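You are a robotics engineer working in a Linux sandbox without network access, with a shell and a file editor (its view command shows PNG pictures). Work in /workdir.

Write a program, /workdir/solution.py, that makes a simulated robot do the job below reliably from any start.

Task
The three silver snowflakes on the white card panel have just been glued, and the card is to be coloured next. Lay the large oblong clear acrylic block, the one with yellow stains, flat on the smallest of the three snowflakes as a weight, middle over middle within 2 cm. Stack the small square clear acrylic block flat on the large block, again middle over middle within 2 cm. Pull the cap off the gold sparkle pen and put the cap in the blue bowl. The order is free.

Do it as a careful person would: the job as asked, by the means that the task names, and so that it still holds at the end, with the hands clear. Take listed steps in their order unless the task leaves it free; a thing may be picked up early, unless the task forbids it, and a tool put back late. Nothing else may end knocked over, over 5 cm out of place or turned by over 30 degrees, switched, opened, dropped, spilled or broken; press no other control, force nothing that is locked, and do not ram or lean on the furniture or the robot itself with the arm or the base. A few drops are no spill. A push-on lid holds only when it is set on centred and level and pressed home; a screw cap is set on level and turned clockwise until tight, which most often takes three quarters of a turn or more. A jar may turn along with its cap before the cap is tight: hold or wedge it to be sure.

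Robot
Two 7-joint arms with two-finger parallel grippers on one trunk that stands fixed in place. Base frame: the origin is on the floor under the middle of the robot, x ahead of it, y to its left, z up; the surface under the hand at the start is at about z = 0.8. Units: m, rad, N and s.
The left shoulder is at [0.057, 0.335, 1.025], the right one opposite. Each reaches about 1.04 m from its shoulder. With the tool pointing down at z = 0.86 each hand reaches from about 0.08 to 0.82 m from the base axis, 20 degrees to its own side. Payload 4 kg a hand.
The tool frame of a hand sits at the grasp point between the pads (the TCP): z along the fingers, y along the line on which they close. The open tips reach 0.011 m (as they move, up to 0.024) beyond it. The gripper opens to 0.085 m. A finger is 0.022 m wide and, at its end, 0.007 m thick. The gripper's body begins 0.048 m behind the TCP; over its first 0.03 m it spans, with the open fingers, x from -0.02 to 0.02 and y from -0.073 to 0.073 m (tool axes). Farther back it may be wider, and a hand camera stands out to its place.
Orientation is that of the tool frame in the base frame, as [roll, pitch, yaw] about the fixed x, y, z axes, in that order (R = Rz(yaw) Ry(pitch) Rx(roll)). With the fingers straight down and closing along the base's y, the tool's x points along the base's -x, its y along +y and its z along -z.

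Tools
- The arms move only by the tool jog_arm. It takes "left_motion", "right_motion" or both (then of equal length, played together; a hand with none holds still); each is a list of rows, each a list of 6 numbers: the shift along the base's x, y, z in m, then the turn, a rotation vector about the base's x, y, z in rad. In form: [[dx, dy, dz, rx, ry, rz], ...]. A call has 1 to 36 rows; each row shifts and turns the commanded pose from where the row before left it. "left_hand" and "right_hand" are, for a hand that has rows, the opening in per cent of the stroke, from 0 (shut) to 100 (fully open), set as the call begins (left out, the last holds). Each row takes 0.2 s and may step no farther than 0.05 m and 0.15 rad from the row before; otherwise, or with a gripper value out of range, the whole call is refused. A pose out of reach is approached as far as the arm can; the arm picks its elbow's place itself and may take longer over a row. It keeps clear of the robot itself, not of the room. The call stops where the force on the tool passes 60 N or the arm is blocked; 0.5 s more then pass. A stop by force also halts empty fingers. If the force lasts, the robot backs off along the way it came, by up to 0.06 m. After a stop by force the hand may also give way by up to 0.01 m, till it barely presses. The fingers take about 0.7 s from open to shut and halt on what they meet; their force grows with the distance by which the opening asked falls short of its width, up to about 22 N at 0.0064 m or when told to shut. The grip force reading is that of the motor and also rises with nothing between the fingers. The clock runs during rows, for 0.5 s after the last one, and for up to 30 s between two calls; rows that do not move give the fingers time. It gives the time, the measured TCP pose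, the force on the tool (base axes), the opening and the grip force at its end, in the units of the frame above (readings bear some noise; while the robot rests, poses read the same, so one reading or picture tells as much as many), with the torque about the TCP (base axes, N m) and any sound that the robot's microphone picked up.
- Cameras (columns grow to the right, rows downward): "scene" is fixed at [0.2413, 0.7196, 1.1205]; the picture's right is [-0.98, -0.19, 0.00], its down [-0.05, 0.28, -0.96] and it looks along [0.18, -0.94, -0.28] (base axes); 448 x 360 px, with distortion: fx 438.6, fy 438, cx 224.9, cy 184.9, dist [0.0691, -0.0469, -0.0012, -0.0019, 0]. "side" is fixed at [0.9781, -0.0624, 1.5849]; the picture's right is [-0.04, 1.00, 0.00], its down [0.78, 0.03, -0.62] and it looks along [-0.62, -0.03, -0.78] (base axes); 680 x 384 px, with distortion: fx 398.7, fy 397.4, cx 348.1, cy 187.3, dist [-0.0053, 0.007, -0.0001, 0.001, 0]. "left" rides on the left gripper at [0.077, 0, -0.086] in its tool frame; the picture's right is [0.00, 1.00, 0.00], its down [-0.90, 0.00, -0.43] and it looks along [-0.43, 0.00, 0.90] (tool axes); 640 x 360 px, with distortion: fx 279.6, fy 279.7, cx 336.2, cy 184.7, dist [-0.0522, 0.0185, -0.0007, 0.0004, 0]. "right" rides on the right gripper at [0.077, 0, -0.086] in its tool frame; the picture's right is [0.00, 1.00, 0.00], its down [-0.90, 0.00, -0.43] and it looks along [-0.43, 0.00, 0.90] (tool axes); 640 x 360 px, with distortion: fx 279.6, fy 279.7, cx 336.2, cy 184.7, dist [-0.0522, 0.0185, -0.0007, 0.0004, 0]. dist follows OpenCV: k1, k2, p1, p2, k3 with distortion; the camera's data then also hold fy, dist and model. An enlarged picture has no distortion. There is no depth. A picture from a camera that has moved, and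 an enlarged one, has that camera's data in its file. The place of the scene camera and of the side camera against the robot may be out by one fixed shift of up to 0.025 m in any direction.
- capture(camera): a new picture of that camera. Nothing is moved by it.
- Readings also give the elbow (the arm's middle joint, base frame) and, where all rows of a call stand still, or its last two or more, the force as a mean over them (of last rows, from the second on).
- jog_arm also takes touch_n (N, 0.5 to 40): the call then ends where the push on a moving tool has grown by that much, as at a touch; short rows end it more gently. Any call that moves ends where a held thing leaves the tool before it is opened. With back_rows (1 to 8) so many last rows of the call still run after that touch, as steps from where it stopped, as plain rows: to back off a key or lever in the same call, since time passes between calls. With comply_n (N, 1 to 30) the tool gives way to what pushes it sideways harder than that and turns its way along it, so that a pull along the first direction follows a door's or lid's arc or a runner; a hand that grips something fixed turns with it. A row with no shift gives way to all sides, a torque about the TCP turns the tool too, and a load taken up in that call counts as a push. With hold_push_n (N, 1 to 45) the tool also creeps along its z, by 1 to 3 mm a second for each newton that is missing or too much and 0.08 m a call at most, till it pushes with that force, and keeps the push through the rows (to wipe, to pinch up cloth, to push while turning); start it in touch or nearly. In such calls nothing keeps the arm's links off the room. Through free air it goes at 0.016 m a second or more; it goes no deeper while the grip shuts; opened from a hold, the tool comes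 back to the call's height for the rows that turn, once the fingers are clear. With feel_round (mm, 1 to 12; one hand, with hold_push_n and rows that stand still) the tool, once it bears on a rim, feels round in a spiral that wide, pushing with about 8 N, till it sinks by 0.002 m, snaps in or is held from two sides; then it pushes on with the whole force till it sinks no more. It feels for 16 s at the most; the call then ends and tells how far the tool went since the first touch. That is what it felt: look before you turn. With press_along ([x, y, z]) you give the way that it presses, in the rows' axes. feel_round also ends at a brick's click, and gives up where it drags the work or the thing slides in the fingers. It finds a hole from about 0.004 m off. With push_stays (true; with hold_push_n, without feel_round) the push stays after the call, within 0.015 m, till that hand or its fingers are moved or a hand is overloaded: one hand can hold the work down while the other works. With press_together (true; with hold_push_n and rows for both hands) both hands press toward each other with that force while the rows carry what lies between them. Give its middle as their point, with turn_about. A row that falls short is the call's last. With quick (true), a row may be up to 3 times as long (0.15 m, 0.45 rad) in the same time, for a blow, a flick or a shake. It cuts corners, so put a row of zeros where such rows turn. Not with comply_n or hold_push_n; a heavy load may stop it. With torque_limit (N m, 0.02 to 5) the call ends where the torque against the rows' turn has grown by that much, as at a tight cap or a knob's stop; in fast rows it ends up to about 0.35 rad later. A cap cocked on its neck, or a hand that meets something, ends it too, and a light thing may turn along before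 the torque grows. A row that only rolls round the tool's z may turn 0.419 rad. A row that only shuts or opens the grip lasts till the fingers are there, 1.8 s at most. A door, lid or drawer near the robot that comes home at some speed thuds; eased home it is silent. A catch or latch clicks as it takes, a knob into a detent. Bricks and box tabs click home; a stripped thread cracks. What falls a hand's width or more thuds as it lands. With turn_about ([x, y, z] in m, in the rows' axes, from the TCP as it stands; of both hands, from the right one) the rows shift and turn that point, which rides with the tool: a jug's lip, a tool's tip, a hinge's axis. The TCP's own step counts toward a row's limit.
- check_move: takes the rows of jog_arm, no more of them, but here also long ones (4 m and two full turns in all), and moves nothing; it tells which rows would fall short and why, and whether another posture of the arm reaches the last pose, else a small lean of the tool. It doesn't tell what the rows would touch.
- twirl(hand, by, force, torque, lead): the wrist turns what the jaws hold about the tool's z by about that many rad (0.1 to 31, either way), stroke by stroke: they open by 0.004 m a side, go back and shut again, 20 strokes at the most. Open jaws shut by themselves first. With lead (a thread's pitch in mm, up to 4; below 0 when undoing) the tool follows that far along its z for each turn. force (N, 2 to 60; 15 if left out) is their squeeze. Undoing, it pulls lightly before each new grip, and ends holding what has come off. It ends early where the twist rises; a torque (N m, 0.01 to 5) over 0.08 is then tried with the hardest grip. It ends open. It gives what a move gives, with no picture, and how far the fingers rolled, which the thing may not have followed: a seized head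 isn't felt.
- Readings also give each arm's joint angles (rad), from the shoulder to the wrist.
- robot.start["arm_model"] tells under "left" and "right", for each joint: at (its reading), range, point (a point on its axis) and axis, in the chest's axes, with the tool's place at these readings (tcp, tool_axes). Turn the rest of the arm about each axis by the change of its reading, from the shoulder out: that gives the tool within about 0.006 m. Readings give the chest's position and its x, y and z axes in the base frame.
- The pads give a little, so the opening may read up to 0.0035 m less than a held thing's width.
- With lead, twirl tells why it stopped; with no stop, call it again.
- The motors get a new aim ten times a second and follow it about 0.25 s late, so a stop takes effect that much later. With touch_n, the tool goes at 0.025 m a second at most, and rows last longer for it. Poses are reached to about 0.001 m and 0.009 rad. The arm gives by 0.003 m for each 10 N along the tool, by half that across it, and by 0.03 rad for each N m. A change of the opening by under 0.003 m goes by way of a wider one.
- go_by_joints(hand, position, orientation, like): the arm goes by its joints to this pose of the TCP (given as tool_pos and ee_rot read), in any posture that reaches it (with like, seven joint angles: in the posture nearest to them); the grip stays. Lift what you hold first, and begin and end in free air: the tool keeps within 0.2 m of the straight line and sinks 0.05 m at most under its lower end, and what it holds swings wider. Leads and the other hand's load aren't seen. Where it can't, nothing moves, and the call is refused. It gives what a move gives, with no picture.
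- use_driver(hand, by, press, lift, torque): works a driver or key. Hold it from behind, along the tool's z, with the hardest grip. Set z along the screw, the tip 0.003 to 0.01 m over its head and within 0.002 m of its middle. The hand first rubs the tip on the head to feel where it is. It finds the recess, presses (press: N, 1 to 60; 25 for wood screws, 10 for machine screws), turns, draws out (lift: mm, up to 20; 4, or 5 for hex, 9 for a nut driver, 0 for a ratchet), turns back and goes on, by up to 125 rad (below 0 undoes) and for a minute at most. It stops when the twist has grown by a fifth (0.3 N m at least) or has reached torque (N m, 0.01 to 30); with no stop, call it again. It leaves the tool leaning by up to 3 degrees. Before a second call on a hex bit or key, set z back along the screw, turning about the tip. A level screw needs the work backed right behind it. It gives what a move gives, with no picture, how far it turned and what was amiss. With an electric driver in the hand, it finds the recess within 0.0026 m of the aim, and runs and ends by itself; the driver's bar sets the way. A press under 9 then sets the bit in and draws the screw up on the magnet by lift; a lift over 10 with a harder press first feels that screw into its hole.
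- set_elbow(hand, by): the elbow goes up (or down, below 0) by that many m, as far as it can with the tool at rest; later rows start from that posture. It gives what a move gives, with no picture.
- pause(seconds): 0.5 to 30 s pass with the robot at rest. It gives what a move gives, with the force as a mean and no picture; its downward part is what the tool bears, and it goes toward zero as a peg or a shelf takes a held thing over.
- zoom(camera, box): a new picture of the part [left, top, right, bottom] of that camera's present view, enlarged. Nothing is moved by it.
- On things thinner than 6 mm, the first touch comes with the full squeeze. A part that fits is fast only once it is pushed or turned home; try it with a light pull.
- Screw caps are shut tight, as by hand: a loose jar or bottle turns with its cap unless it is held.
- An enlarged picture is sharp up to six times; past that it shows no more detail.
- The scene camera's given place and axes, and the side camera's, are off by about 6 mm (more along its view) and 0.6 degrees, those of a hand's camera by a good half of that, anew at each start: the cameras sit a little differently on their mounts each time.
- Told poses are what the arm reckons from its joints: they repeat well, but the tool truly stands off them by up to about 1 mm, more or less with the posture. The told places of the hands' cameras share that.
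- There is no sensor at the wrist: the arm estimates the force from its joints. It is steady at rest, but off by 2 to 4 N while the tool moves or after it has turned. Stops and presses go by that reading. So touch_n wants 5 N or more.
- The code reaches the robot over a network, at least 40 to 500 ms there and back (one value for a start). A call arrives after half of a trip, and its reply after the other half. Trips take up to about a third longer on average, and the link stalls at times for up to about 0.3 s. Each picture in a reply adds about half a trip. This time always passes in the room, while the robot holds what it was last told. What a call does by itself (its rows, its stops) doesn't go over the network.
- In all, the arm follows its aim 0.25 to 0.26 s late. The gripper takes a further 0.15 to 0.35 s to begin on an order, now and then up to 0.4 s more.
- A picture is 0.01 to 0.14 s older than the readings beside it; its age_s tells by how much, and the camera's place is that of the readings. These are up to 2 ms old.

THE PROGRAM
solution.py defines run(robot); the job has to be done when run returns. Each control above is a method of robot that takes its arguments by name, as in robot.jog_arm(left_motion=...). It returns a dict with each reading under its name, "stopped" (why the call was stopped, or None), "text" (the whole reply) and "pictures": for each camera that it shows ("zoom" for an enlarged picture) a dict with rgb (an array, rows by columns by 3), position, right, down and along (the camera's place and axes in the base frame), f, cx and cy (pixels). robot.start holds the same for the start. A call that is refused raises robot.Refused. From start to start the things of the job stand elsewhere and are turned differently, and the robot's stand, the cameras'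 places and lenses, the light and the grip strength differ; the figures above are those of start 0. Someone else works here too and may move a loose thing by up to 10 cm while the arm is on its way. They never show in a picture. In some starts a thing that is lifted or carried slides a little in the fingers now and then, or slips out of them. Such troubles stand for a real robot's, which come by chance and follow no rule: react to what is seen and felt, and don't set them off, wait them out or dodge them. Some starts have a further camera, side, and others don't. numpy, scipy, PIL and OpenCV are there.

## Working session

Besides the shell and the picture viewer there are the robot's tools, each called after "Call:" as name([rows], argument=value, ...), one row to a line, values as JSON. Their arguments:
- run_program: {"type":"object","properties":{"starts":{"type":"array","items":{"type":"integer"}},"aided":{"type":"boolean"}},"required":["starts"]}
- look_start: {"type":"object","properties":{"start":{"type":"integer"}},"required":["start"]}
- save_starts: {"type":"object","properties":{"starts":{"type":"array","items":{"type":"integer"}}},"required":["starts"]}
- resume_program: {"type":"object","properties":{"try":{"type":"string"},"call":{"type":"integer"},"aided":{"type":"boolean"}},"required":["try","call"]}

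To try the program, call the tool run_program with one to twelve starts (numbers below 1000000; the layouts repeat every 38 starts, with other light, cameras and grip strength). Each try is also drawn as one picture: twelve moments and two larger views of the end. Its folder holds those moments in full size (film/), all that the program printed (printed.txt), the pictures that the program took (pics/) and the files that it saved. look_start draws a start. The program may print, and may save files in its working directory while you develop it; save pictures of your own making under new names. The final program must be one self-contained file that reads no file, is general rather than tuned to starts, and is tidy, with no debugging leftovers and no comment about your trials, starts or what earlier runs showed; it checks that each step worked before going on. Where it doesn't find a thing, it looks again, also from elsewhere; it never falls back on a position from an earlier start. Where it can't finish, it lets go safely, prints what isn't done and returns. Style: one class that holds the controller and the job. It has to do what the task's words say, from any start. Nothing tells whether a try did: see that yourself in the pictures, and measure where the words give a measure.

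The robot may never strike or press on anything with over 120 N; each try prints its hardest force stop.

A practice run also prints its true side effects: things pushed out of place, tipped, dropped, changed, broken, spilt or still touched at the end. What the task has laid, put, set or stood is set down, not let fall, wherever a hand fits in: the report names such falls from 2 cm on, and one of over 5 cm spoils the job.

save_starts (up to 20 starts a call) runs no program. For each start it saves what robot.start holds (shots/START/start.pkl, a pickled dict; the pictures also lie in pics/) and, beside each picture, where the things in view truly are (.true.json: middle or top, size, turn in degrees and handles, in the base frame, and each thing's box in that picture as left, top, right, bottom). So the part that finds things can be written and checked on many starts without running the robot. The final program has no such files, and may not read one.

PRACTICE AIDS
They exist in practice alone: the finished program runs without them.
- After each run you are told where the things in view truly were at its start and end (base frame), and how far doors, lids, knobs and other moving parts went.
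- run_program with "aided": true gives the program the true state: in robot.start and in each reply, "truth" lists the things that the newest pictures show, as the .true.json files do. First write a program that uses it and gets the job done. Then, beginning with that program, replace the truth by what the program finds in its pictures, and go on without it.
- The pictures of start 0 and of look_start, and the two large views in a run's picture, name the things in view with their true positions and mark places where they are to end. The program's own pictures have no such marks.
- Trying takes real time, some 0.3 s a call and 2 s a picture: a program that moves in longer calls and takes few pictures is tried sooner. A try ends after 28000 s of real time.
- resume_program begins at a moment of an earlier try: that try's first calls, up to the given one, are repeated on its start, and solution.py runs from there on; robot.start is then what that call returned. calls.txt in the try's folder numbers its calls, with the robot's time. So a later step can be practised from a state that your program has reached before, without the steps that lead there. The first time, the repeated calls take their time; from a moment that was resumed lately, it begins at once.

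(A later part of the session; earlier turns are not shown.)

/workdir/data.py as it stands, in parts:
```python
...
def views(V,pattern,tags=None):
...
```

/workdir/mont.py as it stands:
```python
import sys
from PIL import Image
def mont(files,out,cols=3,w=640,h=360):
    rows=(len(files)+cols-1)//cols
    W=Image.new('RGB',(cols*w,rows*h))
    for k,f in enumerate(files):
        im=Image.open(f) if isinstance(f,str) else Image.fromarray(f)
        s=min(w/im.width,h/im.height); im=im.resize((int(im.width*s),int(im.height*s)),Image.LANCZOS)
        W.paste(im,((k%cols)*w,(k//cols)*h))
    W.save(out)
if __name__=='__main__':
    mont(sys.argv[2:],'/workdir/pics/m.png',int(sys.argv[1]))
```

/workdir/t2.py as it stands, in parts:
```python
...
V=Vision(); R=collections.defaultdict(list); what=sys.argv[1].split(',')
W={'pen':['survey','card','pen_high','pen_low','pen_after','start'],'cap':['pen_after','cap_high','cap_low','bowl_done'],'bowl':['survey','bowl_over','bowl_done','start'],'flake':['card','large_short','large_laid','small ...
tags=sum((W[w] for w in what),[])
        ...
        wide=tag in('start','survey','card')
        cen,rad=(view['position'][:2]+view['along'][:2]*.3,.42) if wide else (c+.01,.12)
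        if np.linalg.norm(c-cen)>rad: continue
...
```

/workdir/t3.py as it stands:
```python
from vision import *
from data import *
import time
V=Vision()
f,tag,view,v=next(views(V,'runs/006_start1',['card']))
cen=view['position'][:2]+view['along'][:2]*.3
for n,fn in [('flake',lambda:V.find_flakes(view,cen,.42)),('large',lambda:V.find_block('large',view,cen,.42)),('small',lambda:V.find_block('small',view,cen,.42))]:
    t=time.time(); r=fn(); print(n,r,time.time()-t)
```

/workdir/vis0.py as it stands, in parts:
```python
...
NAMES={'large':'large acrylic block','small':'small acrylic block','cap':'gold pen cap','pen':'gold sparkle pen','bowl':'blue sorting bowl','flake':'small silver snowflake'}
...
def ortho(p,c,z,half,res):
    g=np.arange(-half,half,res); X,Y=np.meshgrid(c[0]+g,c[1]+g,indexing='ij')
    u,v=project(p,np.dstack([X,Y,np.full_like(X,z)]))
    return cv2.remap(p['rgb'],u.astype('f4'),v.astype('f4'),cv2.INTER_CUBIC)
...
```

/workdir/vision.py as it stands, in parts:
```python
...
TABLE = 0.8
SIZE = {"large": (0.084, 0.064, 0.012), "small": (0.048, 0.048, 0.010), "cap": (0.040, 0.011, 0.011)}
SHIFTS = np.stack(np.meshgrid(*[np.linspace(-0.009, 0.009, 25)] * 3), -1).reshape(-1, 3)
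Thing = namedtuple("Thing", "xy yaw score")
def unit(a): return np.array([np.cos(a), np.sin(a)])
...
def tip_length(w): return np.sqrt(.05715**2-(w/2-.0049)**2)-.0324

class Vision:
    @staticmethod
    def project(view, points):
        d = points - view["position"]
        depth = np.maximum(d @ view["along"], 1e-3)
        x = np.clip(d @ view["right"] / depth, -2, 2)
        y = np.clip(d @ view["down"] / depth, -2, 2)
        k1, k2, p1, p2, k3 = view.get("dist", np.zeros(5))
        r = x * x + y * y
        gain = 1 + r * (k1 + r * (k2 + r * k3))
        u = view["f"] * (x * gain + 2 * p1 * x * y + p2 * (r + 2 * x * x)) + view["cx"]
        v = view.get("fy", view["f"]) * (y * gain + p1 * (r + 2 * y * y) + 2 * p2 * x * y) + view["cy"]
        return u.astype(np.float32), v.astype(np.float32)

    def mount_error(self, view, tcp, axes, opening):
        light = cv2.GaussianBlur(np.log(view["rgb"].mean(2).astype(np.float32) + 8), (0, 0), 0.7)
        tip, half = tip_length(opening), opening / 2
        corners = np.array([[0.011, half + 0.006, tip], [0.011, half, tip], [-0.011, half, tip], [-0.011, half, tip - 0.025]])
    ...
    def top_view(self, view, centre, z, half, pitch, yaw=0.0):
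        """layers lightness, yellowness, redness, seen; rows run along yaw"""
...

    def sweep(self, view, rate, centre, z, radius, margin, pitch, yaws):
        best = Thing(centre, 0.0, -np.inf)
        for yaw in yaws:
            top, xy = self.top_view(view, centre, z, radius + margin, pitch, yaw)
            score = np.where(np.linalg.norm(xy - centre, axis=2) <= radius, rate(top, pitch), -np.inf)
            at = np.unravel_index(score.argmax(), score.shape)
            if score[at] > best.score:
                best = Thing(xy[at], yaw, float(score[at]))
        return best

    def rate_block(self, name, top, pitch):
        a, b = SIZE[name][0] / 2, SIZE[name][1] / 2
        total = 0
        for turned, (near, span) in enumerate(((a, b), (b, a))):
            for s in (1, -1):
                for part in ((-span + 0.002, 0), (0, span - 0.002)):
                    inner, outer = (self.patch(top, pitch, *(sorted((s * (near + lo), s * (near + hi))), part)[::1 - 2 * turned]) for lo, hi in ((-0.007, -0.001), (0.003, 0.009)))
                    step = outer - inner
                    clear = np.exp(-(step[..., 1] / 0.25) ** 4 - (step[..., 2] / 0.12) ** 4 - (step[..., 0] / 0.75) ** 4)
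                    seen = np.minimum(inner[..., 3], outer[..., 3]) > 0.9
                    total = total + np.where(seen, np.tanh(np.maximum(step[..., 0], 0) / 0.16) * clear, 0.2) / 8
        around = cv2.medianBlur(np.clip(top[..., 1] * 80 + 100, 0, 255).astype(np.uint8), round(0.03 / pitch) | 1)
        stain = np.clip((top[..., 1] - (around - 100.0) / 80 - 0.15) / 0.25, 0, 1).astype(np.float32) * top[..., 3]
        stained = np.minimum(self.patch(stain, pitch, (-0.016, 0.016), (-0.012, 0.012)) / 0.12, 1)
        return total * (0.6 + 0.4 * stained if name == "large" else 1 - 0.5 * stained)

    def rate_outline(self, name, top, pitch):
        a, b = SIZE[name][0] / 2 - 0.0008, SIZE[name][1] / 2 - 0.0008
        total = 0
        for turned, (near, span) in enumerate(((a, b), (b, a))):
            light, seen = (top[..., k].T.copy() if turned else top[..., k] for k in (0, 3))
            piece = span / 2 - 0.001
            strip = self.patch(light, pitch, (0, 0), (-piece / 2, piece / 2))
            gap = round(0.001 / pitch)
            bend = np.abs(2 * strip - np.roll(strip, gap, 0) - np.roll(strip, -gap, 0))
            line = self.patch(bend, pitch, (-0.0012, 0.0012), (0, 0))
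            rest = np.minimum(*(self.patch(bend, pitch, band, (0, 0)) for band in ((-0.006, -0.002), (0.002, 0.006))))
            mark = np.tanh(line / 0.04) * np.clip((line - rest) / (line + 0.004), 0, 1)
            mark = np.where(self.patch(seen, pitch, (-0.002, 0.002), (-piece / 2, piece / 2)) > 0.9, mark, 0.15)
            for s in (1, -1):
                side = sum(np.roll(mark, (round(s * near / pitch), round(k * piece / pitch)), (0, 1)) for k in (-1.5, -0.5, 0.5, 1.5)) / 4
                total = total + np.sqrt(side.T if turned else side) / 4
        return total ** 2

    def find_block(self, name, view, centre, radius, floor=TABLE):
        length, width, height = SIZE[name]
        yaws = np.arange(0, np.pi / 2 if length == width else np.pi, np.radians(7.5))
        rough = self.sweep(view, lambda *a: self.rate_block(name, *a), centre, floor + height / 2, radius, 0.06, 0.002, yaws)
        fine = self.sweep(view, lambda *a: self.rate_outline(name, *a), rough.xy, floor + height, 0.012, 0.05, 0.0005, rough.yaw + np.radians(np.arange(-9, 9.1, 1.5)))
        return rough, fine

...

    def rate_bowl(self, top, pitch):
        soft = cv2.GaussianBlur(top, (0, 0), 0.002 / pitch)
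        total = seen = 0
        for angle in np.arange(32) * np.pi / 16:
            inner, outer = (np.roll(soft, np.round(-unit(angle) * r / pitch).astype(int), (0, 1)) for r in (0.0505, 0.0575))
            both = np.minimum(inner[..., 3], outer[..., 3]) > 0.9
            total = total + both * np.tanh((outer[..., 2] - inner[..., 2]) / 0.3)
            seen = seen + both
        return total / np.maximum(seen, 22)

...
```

View /workdir/pics/m.png

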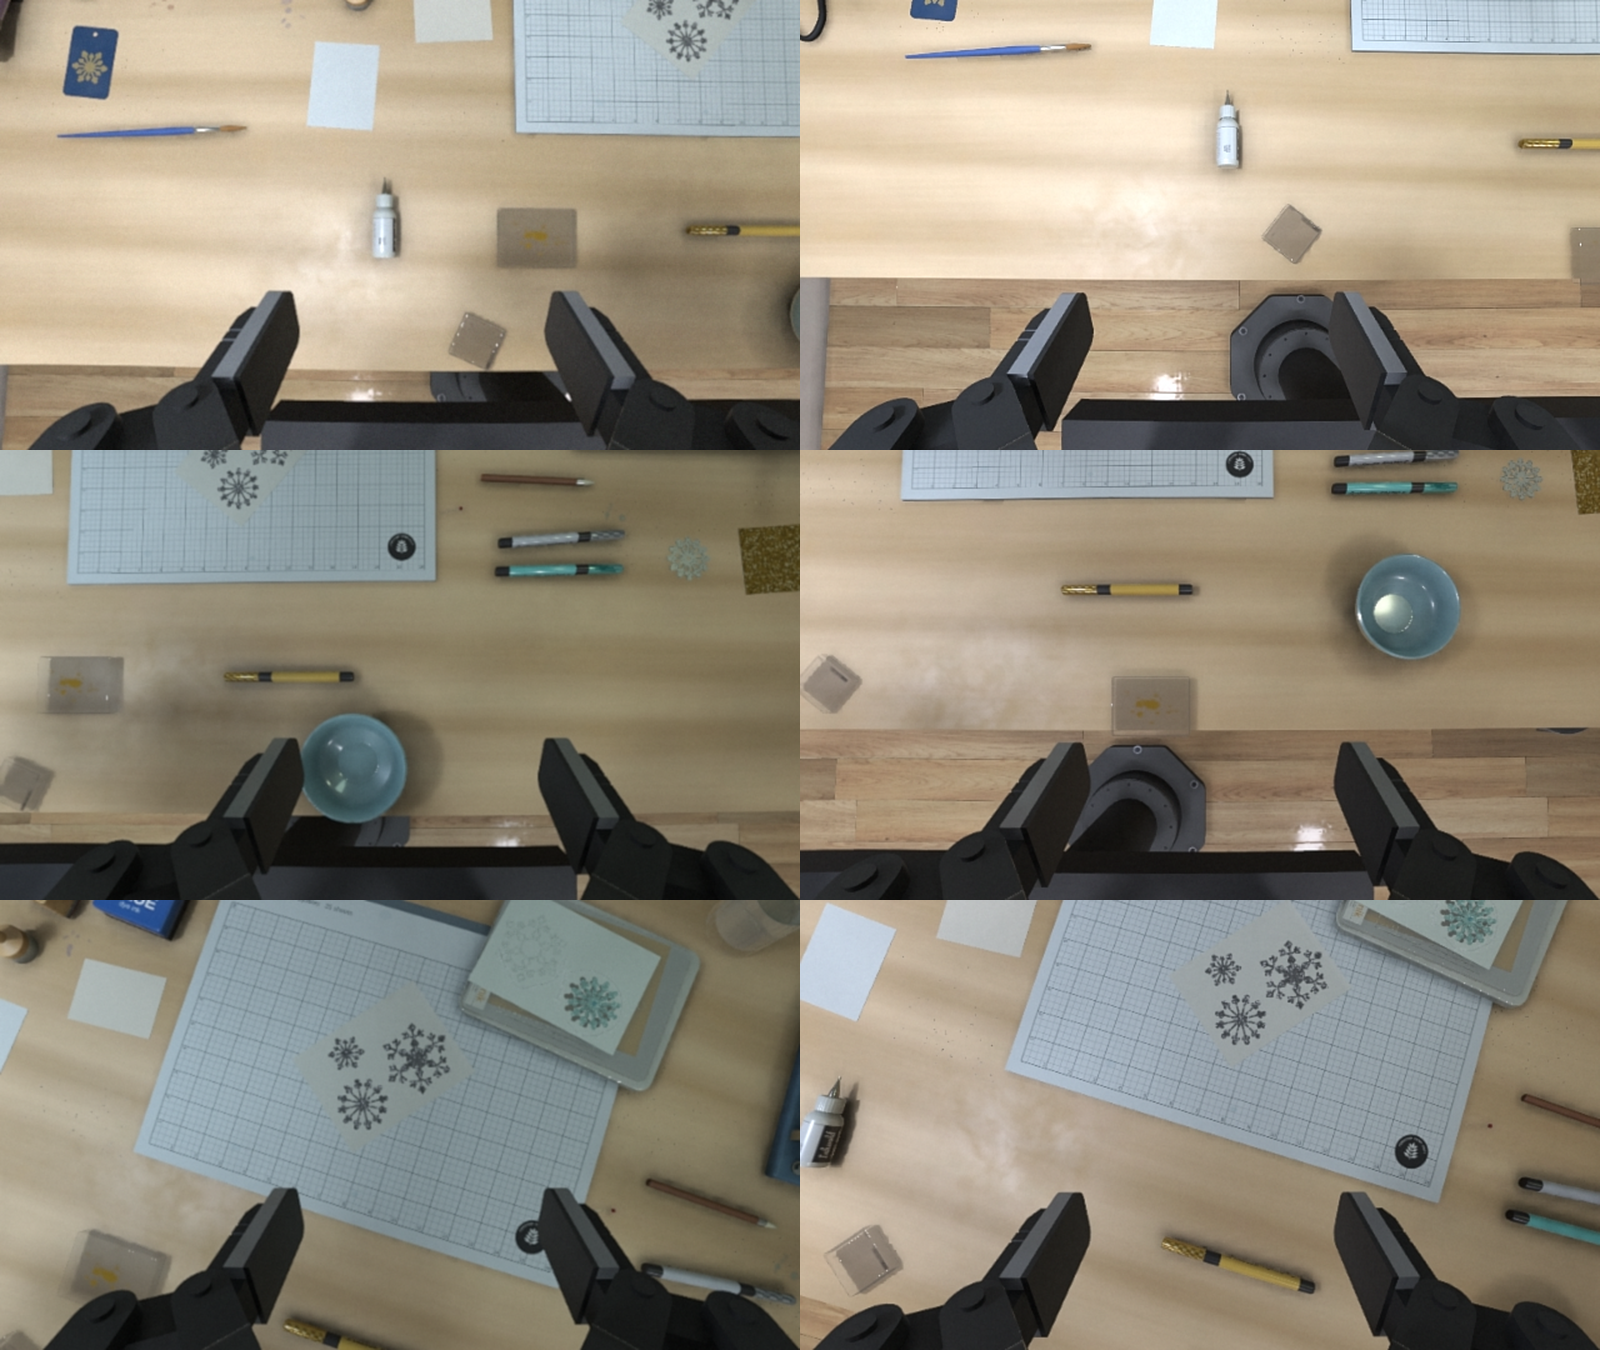

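```bash
cd /workdir; python3 - <<'E'
s=open('vision.py').read()
a=s.index('    @staticmethod\n    def patch'); b=s.index('    def sweep')
s=s[:a]+'''    @staticmethod
    def mean_over(image, pitch, along, across):
        return cv2.blur(image, [max(1, round(extent / pitch)) | 1 for extent in (across, along)])

    @staticmethod
    def read_at(image, pitch, along, across=0.0):
        return np.roll(image, (-round(along / pitch), -round(across / pitch)), (0, 1))

'''+s[b:]
a=s.index('    def rate_block'); b=s.index('    def rate_bowl')
s=s[:a]+'''    def rate_block(self, name, top, pitch):
        length, width, _ = SIZE[name]
        total = 0
        for turned, (near, span) in enumerate(((length / 2, width / 2), (width / 2, length / 2))):
            strip = self.mean_over(cv2.transpose(top) if turned else top, pitch, 0.006, span - 0.002)
            ahead, behind = (self.read_at(strip, pitch, s * 0.005) for s in (1, -1))
            step = ahead - behind
            colourless = np.exp(-np.square(np.square(step[..., :3] / np.float32([0.75, 0.25, 0.12]))).sum(2))
            edge = np.tanh(step[..., 0] / 0.16) * colourless
            seen = np.minimum(ahead[..., 3], behind[..., 3]) > 0.9
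            for s in (1, -1):
                mark = np.where(seen, np.maximum(s * edge, 0), 0.2)
                side = sum(self.read_at(mark, pitch, s * (near + 0.001), k * (span / 2 - 0.001)) for k in (1, -1)) / 8
                total = total + (side.T if turned else side)
        light = top[..., 0]
        grain = np.minimum(np.abs(light - self.mean_over(light, pitch, 0.012, 0.012)), 0.15) * top[..., 3]
        plain = np.exp(-(self.mean_over(grain, pitch, length - 0.016, width - 0.016) / 0.075) ** 4)
        around = cv2.medianBlur(np.clip(top[..., 1] * 80 + 100, 0, 255).astype(np.uint8), round(0.03 / pitch) | 1)
        stain = np.clip((top[..., 1] - (around - np.float32(100)) / 80 - 0.15) / 0.25, 0, 1) * top[..., 3]
        stained = np.minimum(self.mean_over(stain, pitch, 0.032, 0.024) / 0.12, 1)
        return total * plain * (0.6 + 0.4 * stained if name == "large" else 1 - 0.5 * stained)

    def rate_outline(self, name, top, pitch):
        a, b = SIZE[name][0] / 2 - 0.0008, SIZE[name][1] / 2 - 0.0008
        total = 0
        for turned, (near, span) in enumerate(((a, b), (b, a))):
            piece = span / 2 - 0.001
            strip = self.mean_over(cv2.transpose(top) if turned else top, pitch, 0, piece)
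            light = strip[..., 0]
            bend = np.abs(2 * light - self.read_at(light, pitch, 0.001) - self.read_at(light, pitch, -0.001))
            line, band = (self.mean_over(bend, pitch, extent, 0) for extent in (0.0024, 0.004))
            rest = np.minimum(self.read_at(band, pitch, 0.004), self.read_at(band, pitch, -0.004))
            mark = np.tanh(line / 0.04) * np.clip((line - rest) / (line + 0.004), 0, 1)
            mark = np.where(self.mean_over(strip[..., 3], pitch, 0.004, 0) > 0.9, mark, 0.15)
            for s in (1, -1):
                side = sum(self.read_at(mark, pitch, s * near, k * piece) for k in (-1.5, -0.5, 0.5, 1.5)) / 4
                total = total + np.sqrt(side.T if turned else side) / 4
        return total ** 2

    def find_block(self, name, view, centre, radius, floor=TABLE):
        length, width, height = SIZE[name]
        yaws = np.arange(0, np.pi / 2 if length == width else np.pi, np.radians(7.5))
        rough = self.sweep(view, lambda *a: self.rate_block(name, *a), centre, floor + height / 2, radius, 0.06, 0.002, yaws)
        fine = self.sweep(view, lambda *a: self.rate_outline(name, *a), rough.xy, floor + height, 0.012, 0.05, 0.0005, rough.yaw + np.radians(np.arange(-9, 9.1, 1.5)))
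        return rough, fine

    def against_flanks(self, top, pitch, length):
        core, flank = (self.mean_over(top, pitch, length, width) for width in (0.008, 0.006))
        one, other = (self.read_at(flank, pitch, 0, s * 0.011) for s in (1, -1))
        seen = np.minimum(core[..., 3], np.minimum(one[..., 3], other[..., 3])) > 0.9
        yellower = core[..., 1] - np.maximum(one[..., 1], other[..., 1])
        darker = (one[..., 0] + other[..., 0]) / 2 - core[..., 0]
        return np.maximum(yellower, 0) * seen, np.maximum(darker, 0) * seen

    def rate_pen(self, top, pitch):
        yellower, darker = self.against_flanks(top, pitch, 0.011)
        barrel = self.mean_over(np.tanh(yellower / 0.4), pitch, 0.07, 0)
        bands = sum(self.read_at(np.tanh(darker / 0.8), pitch, s * 0.0465) for s in (1, -1)) / 2
        return np.sqrt(np.maximum(barrel * bands, 0))

    def find_pen(self, view, centre, radius):
        z = TABLE + 0.0055
        rough = self.sweep(view, self.rate_pen, centre, z, radius, 0.06, 0.002, np.radians(np.arange(0, 180, 6)))
        pen = self.sweep(view, self.rate_pen, rough.xy, z, 0.006, 0.06, 0.0005, rough.yaw + np.radians(np.arange(-5, 5.1, 1)))
        ends = [self.gold_at(view, pen.xy, pen.yaw + turn, (0.055, 0.07)) for turn in (0, np.pi)]
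        return pen._replace(yaw=pen.yaw + np.pi * np.argmax(ends))

    def gold_at(self, view, xy, yaw, along):
        top, _ = self.top_view(view, xy + unit(yaw) * np.mean(along), TABLE + 0.0055, 0.02, 0.0005, yaw)
        yellower, darker = self.against_flanks(top, 0.0005, along[1] - along[0])
        middle = len(top) // 2
        return float(yellower[middle, middle] + darker[middle, middle] / 2)

    def rate_cap(self, top, pitch):
        gold = np.tanh(self.against_flanks(top, pitch, 0.0125)[0] / 0.4)
        core = self.mean_over(top[..., 1], pitch, 0.008, 0.008)
        pieces = [self.read_at(gold, pitch, k * 0.0125) for k in (-1, 0, 1)]
        ends = [np.tanh(np.maximum(self.read_at(core, pitch, s * 0.0145) - self.read_at(core, pitch, s * 0.0255), 0) / 0.4) for s in (1, -1)]
        return np.prod(pieces + ends, axis=0) ** 0.2

    def find_cap(self, view, centre, radius, floor=TABLE):
        z = floor + 0.0055
        rough = self.sweep(view, self.rate_cap, centre, z, radius, 0.035, 0.002, np.radians(np.arange(0, 180, 10)))
        return self.sweep(view, self.rate_cap, rough.xy, z, 0.005, 0.035, 0.0005, rough.yaw + np.radians(np.arange(-10, 10.1, 2)))

'''+s[b:]
open('vision.py','w').write(s)
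E
python3 t3.py
```

```text
flake Thing(xy=array([ 0.67239142, -0.01561336]), yaw=0.0, score=0.6823975443840027) 1.6428966522216797
large (Thing(xy=array([0.39439142, 0.14038664]), yaw=np.float64(0.0), score=0.5073997378349304), Thing(xy=array([0.40039142, 0.13488664]), yaw=np.float64(0.0), score=0.237778902053833)) 2.349522590637207
small (Thing(xy=array([ 0.79028676, -0.22680888]), yaw=np.float64(1.4398966328953218), score=0.5355909466743469), Thing(xy=array([ 0.78557323, -0.2273405 ]), yaw=np.float64(1.361356816555577), score=0.24291875958442688)) 0.9800856113433838
```

```bash
cd /workdir; sed -i "s/'large':\['survey','start','large_high','large_laid'\],'small':\['survey','start','small_high'\]/'large':['survey','card','start','large_high','large_low','large_laid','large_laidlow','small_short','small_laid'],'small':['survey','card','start','small_high','small_low']/; s/,\.42) if wide/,.4) if wide/" t2.py
export OMP_NUM_THREADS=1 OPENBLAS_NUM_THREADS=1
(timeout 560 python3 t2.py large,cap > o1.txt 2>&1 &) ; timeout 560 python3 t2.py flake,small > o2.txt 2>&1; sleep 15; cat o1.txt o2.txt | cut -c1-200
```

```text
('large', 'survey', 'MISS') runs/006_start1/view_001_survey.pkl 0.8 [400.6 118.2] [397. 134.]
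('large', 'survey', 'MISS') runs/006_start2/view_001_survey.pkl 0.75 [426.8  78.9] [426.  96.]
('large', 'start', 'MISS') 11right 0.9 [419.2 168.7] [422. 188.]
('large', 'start', 'MISS') 25left 0.56 [ 493.8 -140.3] [ 469. -147.]
('large', 'start', 'MISS') 33right 0.6 [ 365.6 -169.5] [ 381. -179.]
('cap', 'bowl_done', 'ok')         5 min [95.7  0.7  0.   0.   0.1] med [96.2  2.   0.   0.   0.2] max [96.7  2.4  0.   0.   0.2]
('cap', 'cap_high', 'ok')          8 min [75.5  0.7  0.   0.   0.1] med [78.7  1.7  1.   0.   0.1] max [80.5  3.6  2.   0.   0.2]
('cap', 'cap_low', 'part')         8 min [78.7  0.   0.   0.   0.1] med [81.8  1.3  1.   0.   0.2] max [82.8  2.5  2.   0.   0.2]
('cap', 'pen_after', 'ok')         7 min [78.   0.7  0.   0.   0.1] med [82.1  2.2  0.   0.   0.1] max [83.3  3.8  2.   0.   0.2]
('large', 'card', 'part')          2 min [45.   0.3 90.  23.8  1.7] med [47.9  1.9 90.  25.6  2. ] max [50.7  3.5 90.  27.5  2.2]
('large', 'card', 'unseen')        5 min [ 36.3 110.    0.   14.4   2.1] med [ 41.8 131.8  33.   18.3   2.2] max [ 45.1 493.1  90.   34.9   2.3]
('large', 'large_high', 'ok')      11 min [64.7  0.   0.  55.3  0.3] med [87.5  1.8  0.  74.3  0.5] max [92.   6.4  1.5 89.3  0.6]
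('large', 'large_laid', 'ok')      7 min [68.6  1.2  0.  67.5  0.3] med [76.6  2.7  0.5 71.3  0.5] max [85.1  5.4  1.5 78.   0.6]
('large', 'large_laidlow', 'ok')   7 min [66.2  1.2  0.  64.   0.3] med [73.1  2.4  1.  67.1  0.5] max [79.1  5.5  2.  72.   0.6]
('large', 'large_low', 'ok')       9 min [57.8  0.4  0.  34.1  0.3] med [80.5  2.   0.  73.9  0.5] max [92.3  5.6  6.  92.7  0.6]
('large', 'large_low', 'part')     2 min [52.2  7.5  0.  46.7  0.4] med [53.3  8.1  0.  50.3  0.4] max [54.4  8.7  0.  53.9  0.5]
('large', 'small_laid', 'ok')      7 min [70.7  0.3  0.  62.3  0.4] med [78.5  1.7  0.5 68.1  0.5] max [87.7  3.1  2.  75.6  0.5]
('large', 'small_short', 'ok')     7 min [71.6  0.3  0.  52.9  0.4] med [79.   3.6  0.5 62.1  0.5] max [87.1  7.8  1.5 69.9  0.6]
('large', 'start', 'MISS')         3 min [56.1 18.1  0.  15.   2.2] med [60.2 19.5  6.  23.7  2.4] max [90.3 25.7 88.5 54.6  2.4]
('large', 'start', 'ok')           34 min [63.   1.1  0.  19.1  1.8] med [77.6  4.5  0.  45.8  2.3] max [91.1 14.8  1.5 77.1  2.6]
('large', 'start', 'part')         16 min [42.7  1.5  0.  10.2  1.7] med [56.2  5.2  0.  30.1  2.3] max [73.6 14.7  6.  53.7  2.5]
('large', 'start', 'unseen')       20 min [30.2 16.3  0.   5.9  2. ] med [ 39.2 149.4  33.   17.6   2.2] max [ 61.5 685.3  87.   40.2   2.6]
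('large', 'survey', 'MISS')        2 min [74.8 16.2  0.  37.7  2.2] med [77.5 16.7  0.  40.9  2.2] max [80.2 17.1  0.  44.1  2.2]
('large', 'survey', 'ok')          8 min [48.5  1.1  0.  24.7  2.1] med [74.5  3.1  0.  47.5  2.2] max [89.   7.1  1.5 74.8  2.4]
('large', 'survey', 'part')        1 min [51.2  5.2  0.  30.4  2.4] med [51.2  5.2  0.  30.4  2.4] max [51.2  5.2  0.  30.4  2.4]
('large', 'survey', 'unseen')      1 min [ 39.2 186.5  84.    8.6   2.4] med [ 39.2 186.5  84.    8.6   2.4] max [ 39.2 186.5  84.    8.6   2.4]
('flake', 'small_laid', 'MISS') runs/006_start1/view_019_small_laid.pkl 0.53 [651.  -6.] [669. -17.]
('small', 'survey', 'MISS') runs/006_start2/view_000_survey.pkl 0.68 [255.3 168.8] [514.  85.]
('flake', 'small_laid', 'MISS') runs/006_start2/view_021_small_laid.pkl 0.46 [716. -45.] [769. -17.]
('flake', 'small_laid', 'MISS') runs/006_start3/view_021_small_laid.pkl 0.58 [705.  -3.] [719. -17.]
('flake', 'small_laid', 'MISS') runs/006_start5/view_021_small_laid.pkl 0.55 [771. -82.] [769. -67.]
('flake', 'small_laid', 'MISS') runs/006_start7/view_030_small_laid.pkl 0.59 [686. -18.] [669. -17.]
('small', 'start', 'MISS') 2left 0.7 [892.  323.3] [514.  85.]
('small', 'start', 'MISS') 11right 0.62 [ 790.5 -235.6] [377.  89.]
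('small', 'start', 'MISS') 12left 0.53 [344.3 -24.7] [ 459. -134.]
('flake', 'start', 'MISS') 24left 0.51 [877.6 221.5] [769. -17.]
('flake', 'start', 'MISS') 28right 0.49 [ 562.7 -442. ] [669. -17.]
('flake', 'card', 'ok')            7 min [68.2  0.6  0.   0.   1.2] med [70.9  2.   0.   0.   1.6] max [72.1  3.8  0.   0.   1.7]
('flake', 'large_laid', 'ok')      3 min [60.3  2.2  0.   0.   0.4] med [65.4  2.2  0.   0.   0.5] max [66.   5.1  0.   0.   0.6]
('flake', 'large_laid', 'part')    4 min [62.5  0.   0.   0.   0.4] med [66.3  1.4  0.   0.   0.5] max [67.2  1.4  0.   0.   0.6]
('flake', 'large_short', 'ok')     4 min [69.2  0.   0.   0.   0.4] med [70.8  1.7  0.   0.   0.5] max [71.8  2.2  0.   0.   0.6]
('flake', 'large_short', 'part')   4 min [63.6  2.   0.   0.   0.5] med [69.3  2.7  0.   0.   0.5] max [70.3  6.4  0.   0.   0.6]
('flake', 'small_laid', 'MISS')    5 min [46.2 15.1  0.   0.   0.4] med [55.3 19.8  0.   0.   0.5] max [59.  59.9  0.   0.   0.6]
('flake', 'small_laid', 'ok')      1 min [56.1 12.2  0.   0.   0.5] med [56.1 12.2  0.   0.   0.5] max [56.1 12.2  0.   0.   0.5]
('flake', 'small_laid', 'part')    1 min [59.   2.   0.   0.   0.5] med [59.   2.   0.   0.   0.5] max [59.   2.   0.   0.   0.5]
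('flake', 'start', 'MISS')         2 min [ 49.  262.1   0.    0.    1.4] med [ 50.  350.1   0.    0.    1.5] max [ 51.  438.1   0.    0.    1.7]
('flake', 'start', 'ok')           12 min [58.7  0.5  0.   0.   1.3] med [65.7  4.6  0.   0.   1.6] max [69.5  8.6  0.   0.   2. ]
('flake', 'start', 'part')         8 min [56.3  2.4  0.   0.   1.2] med [62.8  4.5  0.   0.   1.5] max [67.3  7.8  0.   0.   1.7]
('flake', 'start', 'unseen')       52 min [38.5 40.1  0.   0.   1.1] med [ 48.5 361.8   0.    0.    1.6] max [ 63.7 466.9   0.    0.    1.9]
('small', 'card', 'ok')            2 min [71.   2.   0.  47.   1.2] med [77.1  8.4  0.8 55.4  1.2] max [83.2 14.9  1.5 63.7  1.3]
('small', 'card', 'part')          2 min [52.1  3.5  0.  36.4  1.2] med [62.3  6.   0.2 50.4  1.3] max [72.5  8.4  0.5 64.3  1.3]
('small', 'card', 'unseen')        2 min [ 48.9 168.2  19.   29.1   0.9] med [ 49.8 317.7  19.   29.5   1.1] max [ 50.8 467.1  19.   29.9   1.2]
('small', 'small_high', 'ok')      8 min [86.7  0.8  0.  64.3  0.2] med [90.9  2.1  0.5 80.9  0.3] max [92.6  3.2  1.5 89.1  0.4]
('small', 'small_low', 'ok')       8 min [79.3  0.5  0.  73.8  0.2] med [87.   2.5  0.5 82.3  0.3] max [92.5  4.   1.5 89.6  0.4]
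('small', 'start', 'MISS')         3 min [ 53.3 158.5   7.   13.5   1.1] med [ 62.2 446.8  10.5  24.9   1.2] max [ 69.6 525.7  36.   31.9   1.3]
('small', 'start', 'ok')           38 min [61.5  1.   0.  13.3  0.9] med [89.2  3.5  0.8 51.   1.2] max [92.9 13.3  2.  74.1  1.4]
('small', 'start', 'part')         1 min [75.9  7.6  1.  22.7  1.4] med [75.9  7.6  1.  22.7  1.4] max [75.9  7.6  1.  22.7  1.4]
('small', 'start', 'unseen')       22 min [43.7 15.7  1.5  5.3  0.9] med [ 65.  524.7  29.7  18.1   1.3] max [ 74.7 658.2  43.5  43.5   1.5]
('small', 'survey', 'MISS')        1 min [ 67.8 272.   19.5  37.6   1.3] med [ 67.8 272.   19.5  37.6   1.3] max [ 67.8 272.   19.5  37.6   1.3]
('small', 'survey', 'ok')          10 min [63.   1.2  0.  27.1  1. ] med [83.3  3.8  0.5 52.9  1.1] max [92.6  6.9  1.5 63.2  1.3]
```

```bash
cd /workdir; cat > t4.py <<'E'
from vision import *
from data import *
from mont import mont
import sys
np.set_printoptions(precision=1,suppress=True,linewidth=200)
V=Vision(); ims=[]
for f,tag,view,v in views(V,'runs/006_start[1234578]',['large_high','large_low','small_short']):
    t=v['truth'][NAMES['large']]; c=np.array(t['centre'][:2])
    r0,r=V.find_block('large',view,c+.01,.1,t['foot_top_z'][0])
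    e=(r.xy-c)*1000
    print(f[5:],(r0.xy-c)*1000,round(r0.score,2),e,round(r.score,2),view['shift']*1000)
    if np.linalg.norm(e)>3.9:
        from vis0 import ortho
        im=ortho(view,c,t['foot_top_z'][1],.08,.0004)
        for T,col in((Thing(c,np.radians(t['yaw']),0),(0,255,0)),(r,(255,0,0)),(r0,(0,0,255))):
            for sx in(-1,1):
                for sy in(-1,1):
                    q=(T.xy-c+sx*.042*unit(T.yaw)+sy*.032*unit(T.yaw+np.pi/2))/.0004+200
                    cv2.circle(im,(int(q[1]),int(q[0])),2,col,-1)
        ims.append(im)
mont(ims,'pics/m.png',4,400,400)
E
python3 t4.py
```

```text
006_start1/view_003_large_high.pkl [2. 0.] 0.92 [0.  0.5] 0.79 [ 1.5  1.5 -1.5]
006_start1/view_004_large_low.pkl [2. 0.] 0.92 [2.5 1. ] 0.93 [ 1.5  1.5 -2.3]
006_start1/view_016_small_short.pkl [ 2.9 -5.7] 0.79 [-3.4 -1. ] 0.68 [ 1.5  1.5 -2.3]
006_start2/view_003_large_high.pkl [ 2. -2.] 0.87 [ 0.  -1.5] 0.78 [3.  0.7 0. ]
006_start2/view_004_large_low.pkl [2. 2.] 0.54 [3.5 8. ] 0.54 [ 3.8  0.7 -1.5]
006_start2/view_005_large_high.pkl [ 2. -2.] 0.91 [0.5 3. ] 0.74 [2.2 1.5 0. ]
006_start2/view_006_large_low.pkl [ 2. -2.] 0.91 [ 1. -1.] 0.86 [2.2 1.5 0. ]
006_start2/view_018_small_short.pkl [ 2.9 -2.2] 0.72 [-0.3  0.1] 0.7 [2.2 1.5 0. ]
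006_start3/view_003_large_high.pkl [ 0. -6.] 0.88 [ 1. -2.] 0.78 [ 3.  -1.5  7.5]
006_start3/view_004_large_low.pkl [  1.2 -11. ] 0.52 [ 0.4 -7.5] 0.47 [ 3.  -1.5  6.7]
006_start3/view_005_large_high.pkl [ 2. -2.] 0.88 [1.7 2.5] 0.89 [ 2.2 -1.5 -3.8]
006_start3/view_006_large_low.pkl [ 2. -2.] 0.89 [ 1.6 -1. ] 0.75 [ 2.2 -1.5 -3.8]
006_start3/view_018_small_short.pkl [ 2.9 -5.7] 0.74 [-2.7 -3.3] 0.62 [ 2.2 -1.5 -3.8]
006_start4/view_003_large_high.pkl [10. -2.] 0.72 [-0.  -1.8] 0.69 [3.  3.  1.5]
006_start4/view_004_large_low.pkl [8. 0.] 0.58 [ 1.5 -1. ] 0.64 [2.2 3.8 2.2]
006_start4/view_016_small_short.pkl [ 0.3 -2.9] 0.87 [-0.6 -6.4] 0.53 [1.5 2.2 3.8]
006_start5/view_003_large_high.pkl [-4. -4.] 0.76 [-4.5 -4.5] 0.55 [5.2 3.  1.5]
006_start5/view_004_large_low.pkl [-2. -4.] 0.8 [-2.5 -5. ] 0.74 [2.2 1.5 5.2]
006_start5/view_018_small_short.pkl [ 2.  -3.9] 0.87 [-0.2 -7.8] 0.55 [2.2 3.  3.8]
006_start7/view_003_large_high.pkl [ 0. -4.] 0.79 [-0.5 -0.5] 0.72 [ 2.2 -1.5 -0.8]
006_start7/view_004_large_low.pkl [ 6.8 -1.2] 0.59 [ 2.4 -2.2] 0.34 [ 2.2 -2.3 -0.8]
006_start7/view_008_large_high.pkl [ 0. -4.] 0.78 [-0.6 -0.5] 0.66 [ 2.2 -1.5 -0.8]
006_start7/view_009_large_low.pkl [ 4.9 -1.7] 0.58 [-0.3 -0.3] 0.42 [ 2.2 -1.5 -0.8]
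006_start7/view_014_large_high.pkl [-2. -2.] 0.65 [0. 0.] 0.74 [ 2.2 -1.5 -0.8]
006_start7/view_015_large_low.pkl [ 6. -2.] 0.59 [2. 0.] 0.73 [ 2.2 -1.5 -0.8]
006_start7/view_027_small_short.pkl [ 0.3 -2.9] 0.87 [2.1 0.1] 0.6 [ 0.7 -0.8 -3. ]
006_start8/view_003_large_high.pkl [ 0. -2.] 0.9 [1. 2.] 0.87 [-0.8  3.  -0.8]
006_start8/view_004_large_low.pkl [ 0. -2.] 0.91 [ 0.5 -2.5] 0.86 [-2.3  3.   2.2]
006_start8/view_016_small_short.pkl [ 3.9 -7.4] 0.75 [ 2.5 -0.2] 0.68 [-2.3  3.   2.2]
```

View /workdir/pics/m.png

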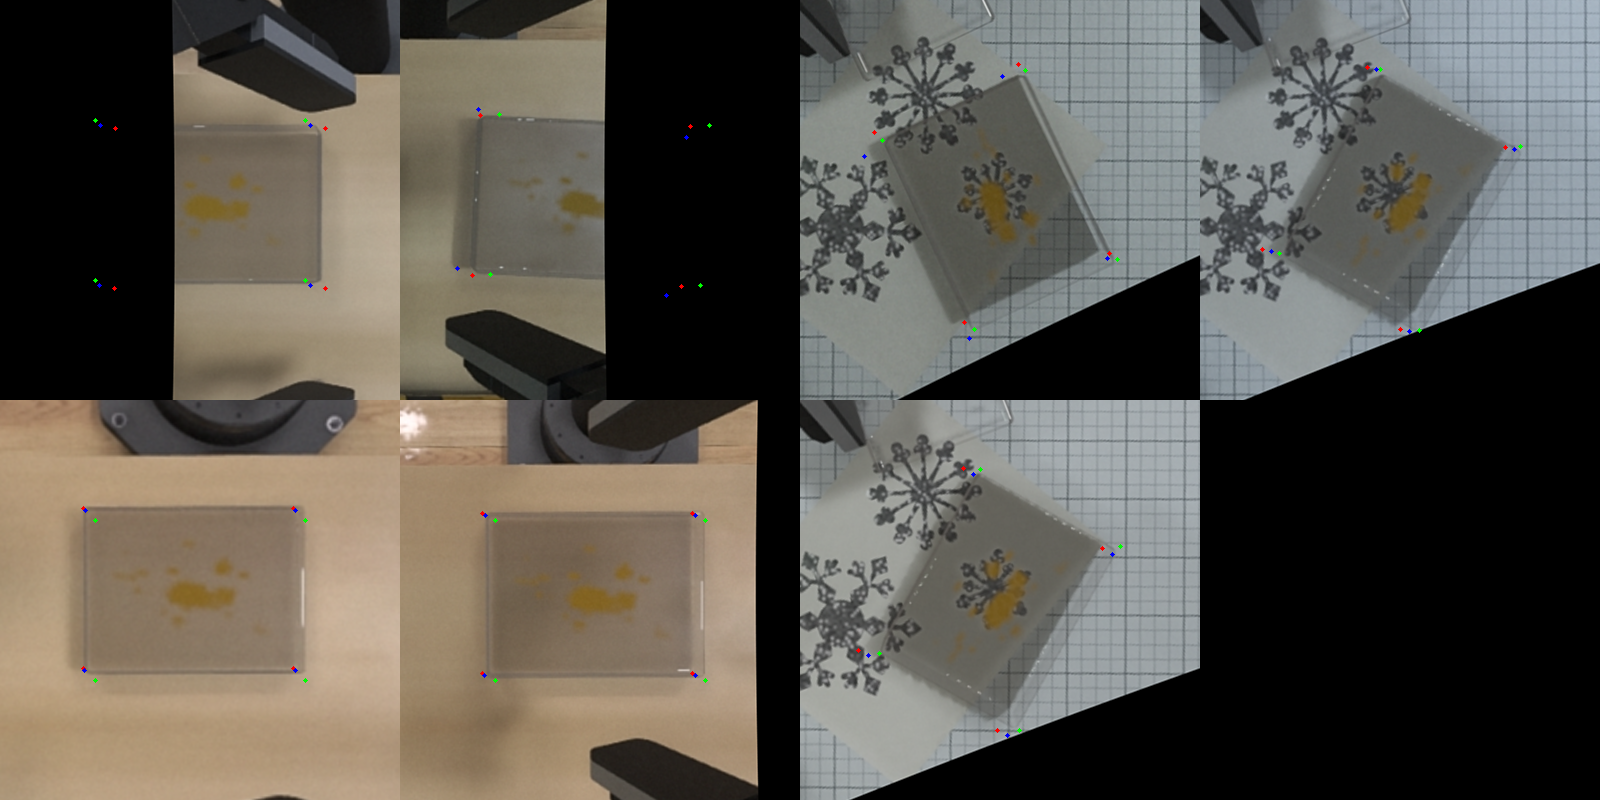

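```bash
cd /workdir; cat > t5.py <<'E'
from vision import *
from data import *
from mont import mont
import sys
np.set_printoptions(precision=1,suppress=True,linewidth=200)
V=Vision(); ims=[]
for f,tag,view,v in views(V,'runs/006_start[2357]',['survey','large_high']):
    if tag=='large_high' and '003' not in f: continue
    h=v['hand']; s=v['state']; R=Rotation.from_euler('xyz',s[h+'_ee_rot']).as_matrix(); tcp=np.array(s[h+'_tool_pos']); w=s[h+'_opening']
    raw=dict(view,position=view['raw'])
    own=SHIFTS[V.mount_error(raw,tcp,R,w).argmax()]
    print(f[5:],h,own*1000,view['shift']*1000)
    tip,half=tip_length(w),w/2
    corners = np.array([[0.011, half + 0.006, tip], [0.011, half, tip], [-0.011, half, tip], [-0.011, half, tip - 0.025]])
    im=cv2.resize(view['rgb'],None,fx=3,fy=3,interpolation=cv2.INTER_CUBIC); im=(255*(im/255.)**.7).astype(np.uint8)
    for vw,col in((raw,(0,255,0)),(view,(255,0,0))):
        for sg in(1,-1):
            u,vv=V.project(vw,(corners*[1,sg,1])@R.T+tcp)
            cv2.polylines(im,[(np.stack([u,vv],-1)*3+1).round().astype(np.int32)],False,col,1)
    ims.append(np.hstack([im[640:1000,540:860],im[640:1000,1160:1480]]))
mont(ims,'pics/m.png',3,640,360)
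E
python3 t5.py
```

```text
006_start2/view_000_survey.pkl left [-2.3 -0.8  0.7] [1.5 0.  0.7]
006_start2/view_001_survey.pkl right [ 3.   1.5 -0.8] [ 3.8  0.  -0.8]
006_start2/view_003_large_high.pkl right [ 0.7  0.7 -2.3] [3.  0.7 0. ]
006_start3/view_000_survey.pkl left [ 4.5 -0.8  6.7] [ 3.  -1.5  7.5]
006_start3/view_001_survey.pkl right [ 1.5 -0.8 -3.8] [ 3.   0.  -4.5]
006_start3/view_003_large_high.pkl left [ 1.5 -2.3  5.2] [ 3.  -1.5  7.5]
006_start5/view_000_survey.pkl left [ 7.5  4.5 -3. ] [-3.8 -1.5  9. ]
006_start5/view_001_survey.pkl right [2.2 3.  3.8] [0.7 2.2 2.2]
006_start5/view_003_large_high.pkl left [3.  2.2 3.8] [5.2 3.  1.5]
006_start7/view_000_survey.pkl left [ 1.5 -1.5 -0.8] [ 2.2 -2.3 -0.8]
006_start7/view_001_survey.pkl right [ 0.7 -1.5 -2.3] [ 0.7 -1.5 -3. ]
006_start7/view_003_large_high.pkl left [ 3.  -1.5 -0.8] [ 2.2 -1.5 -0.8]
```

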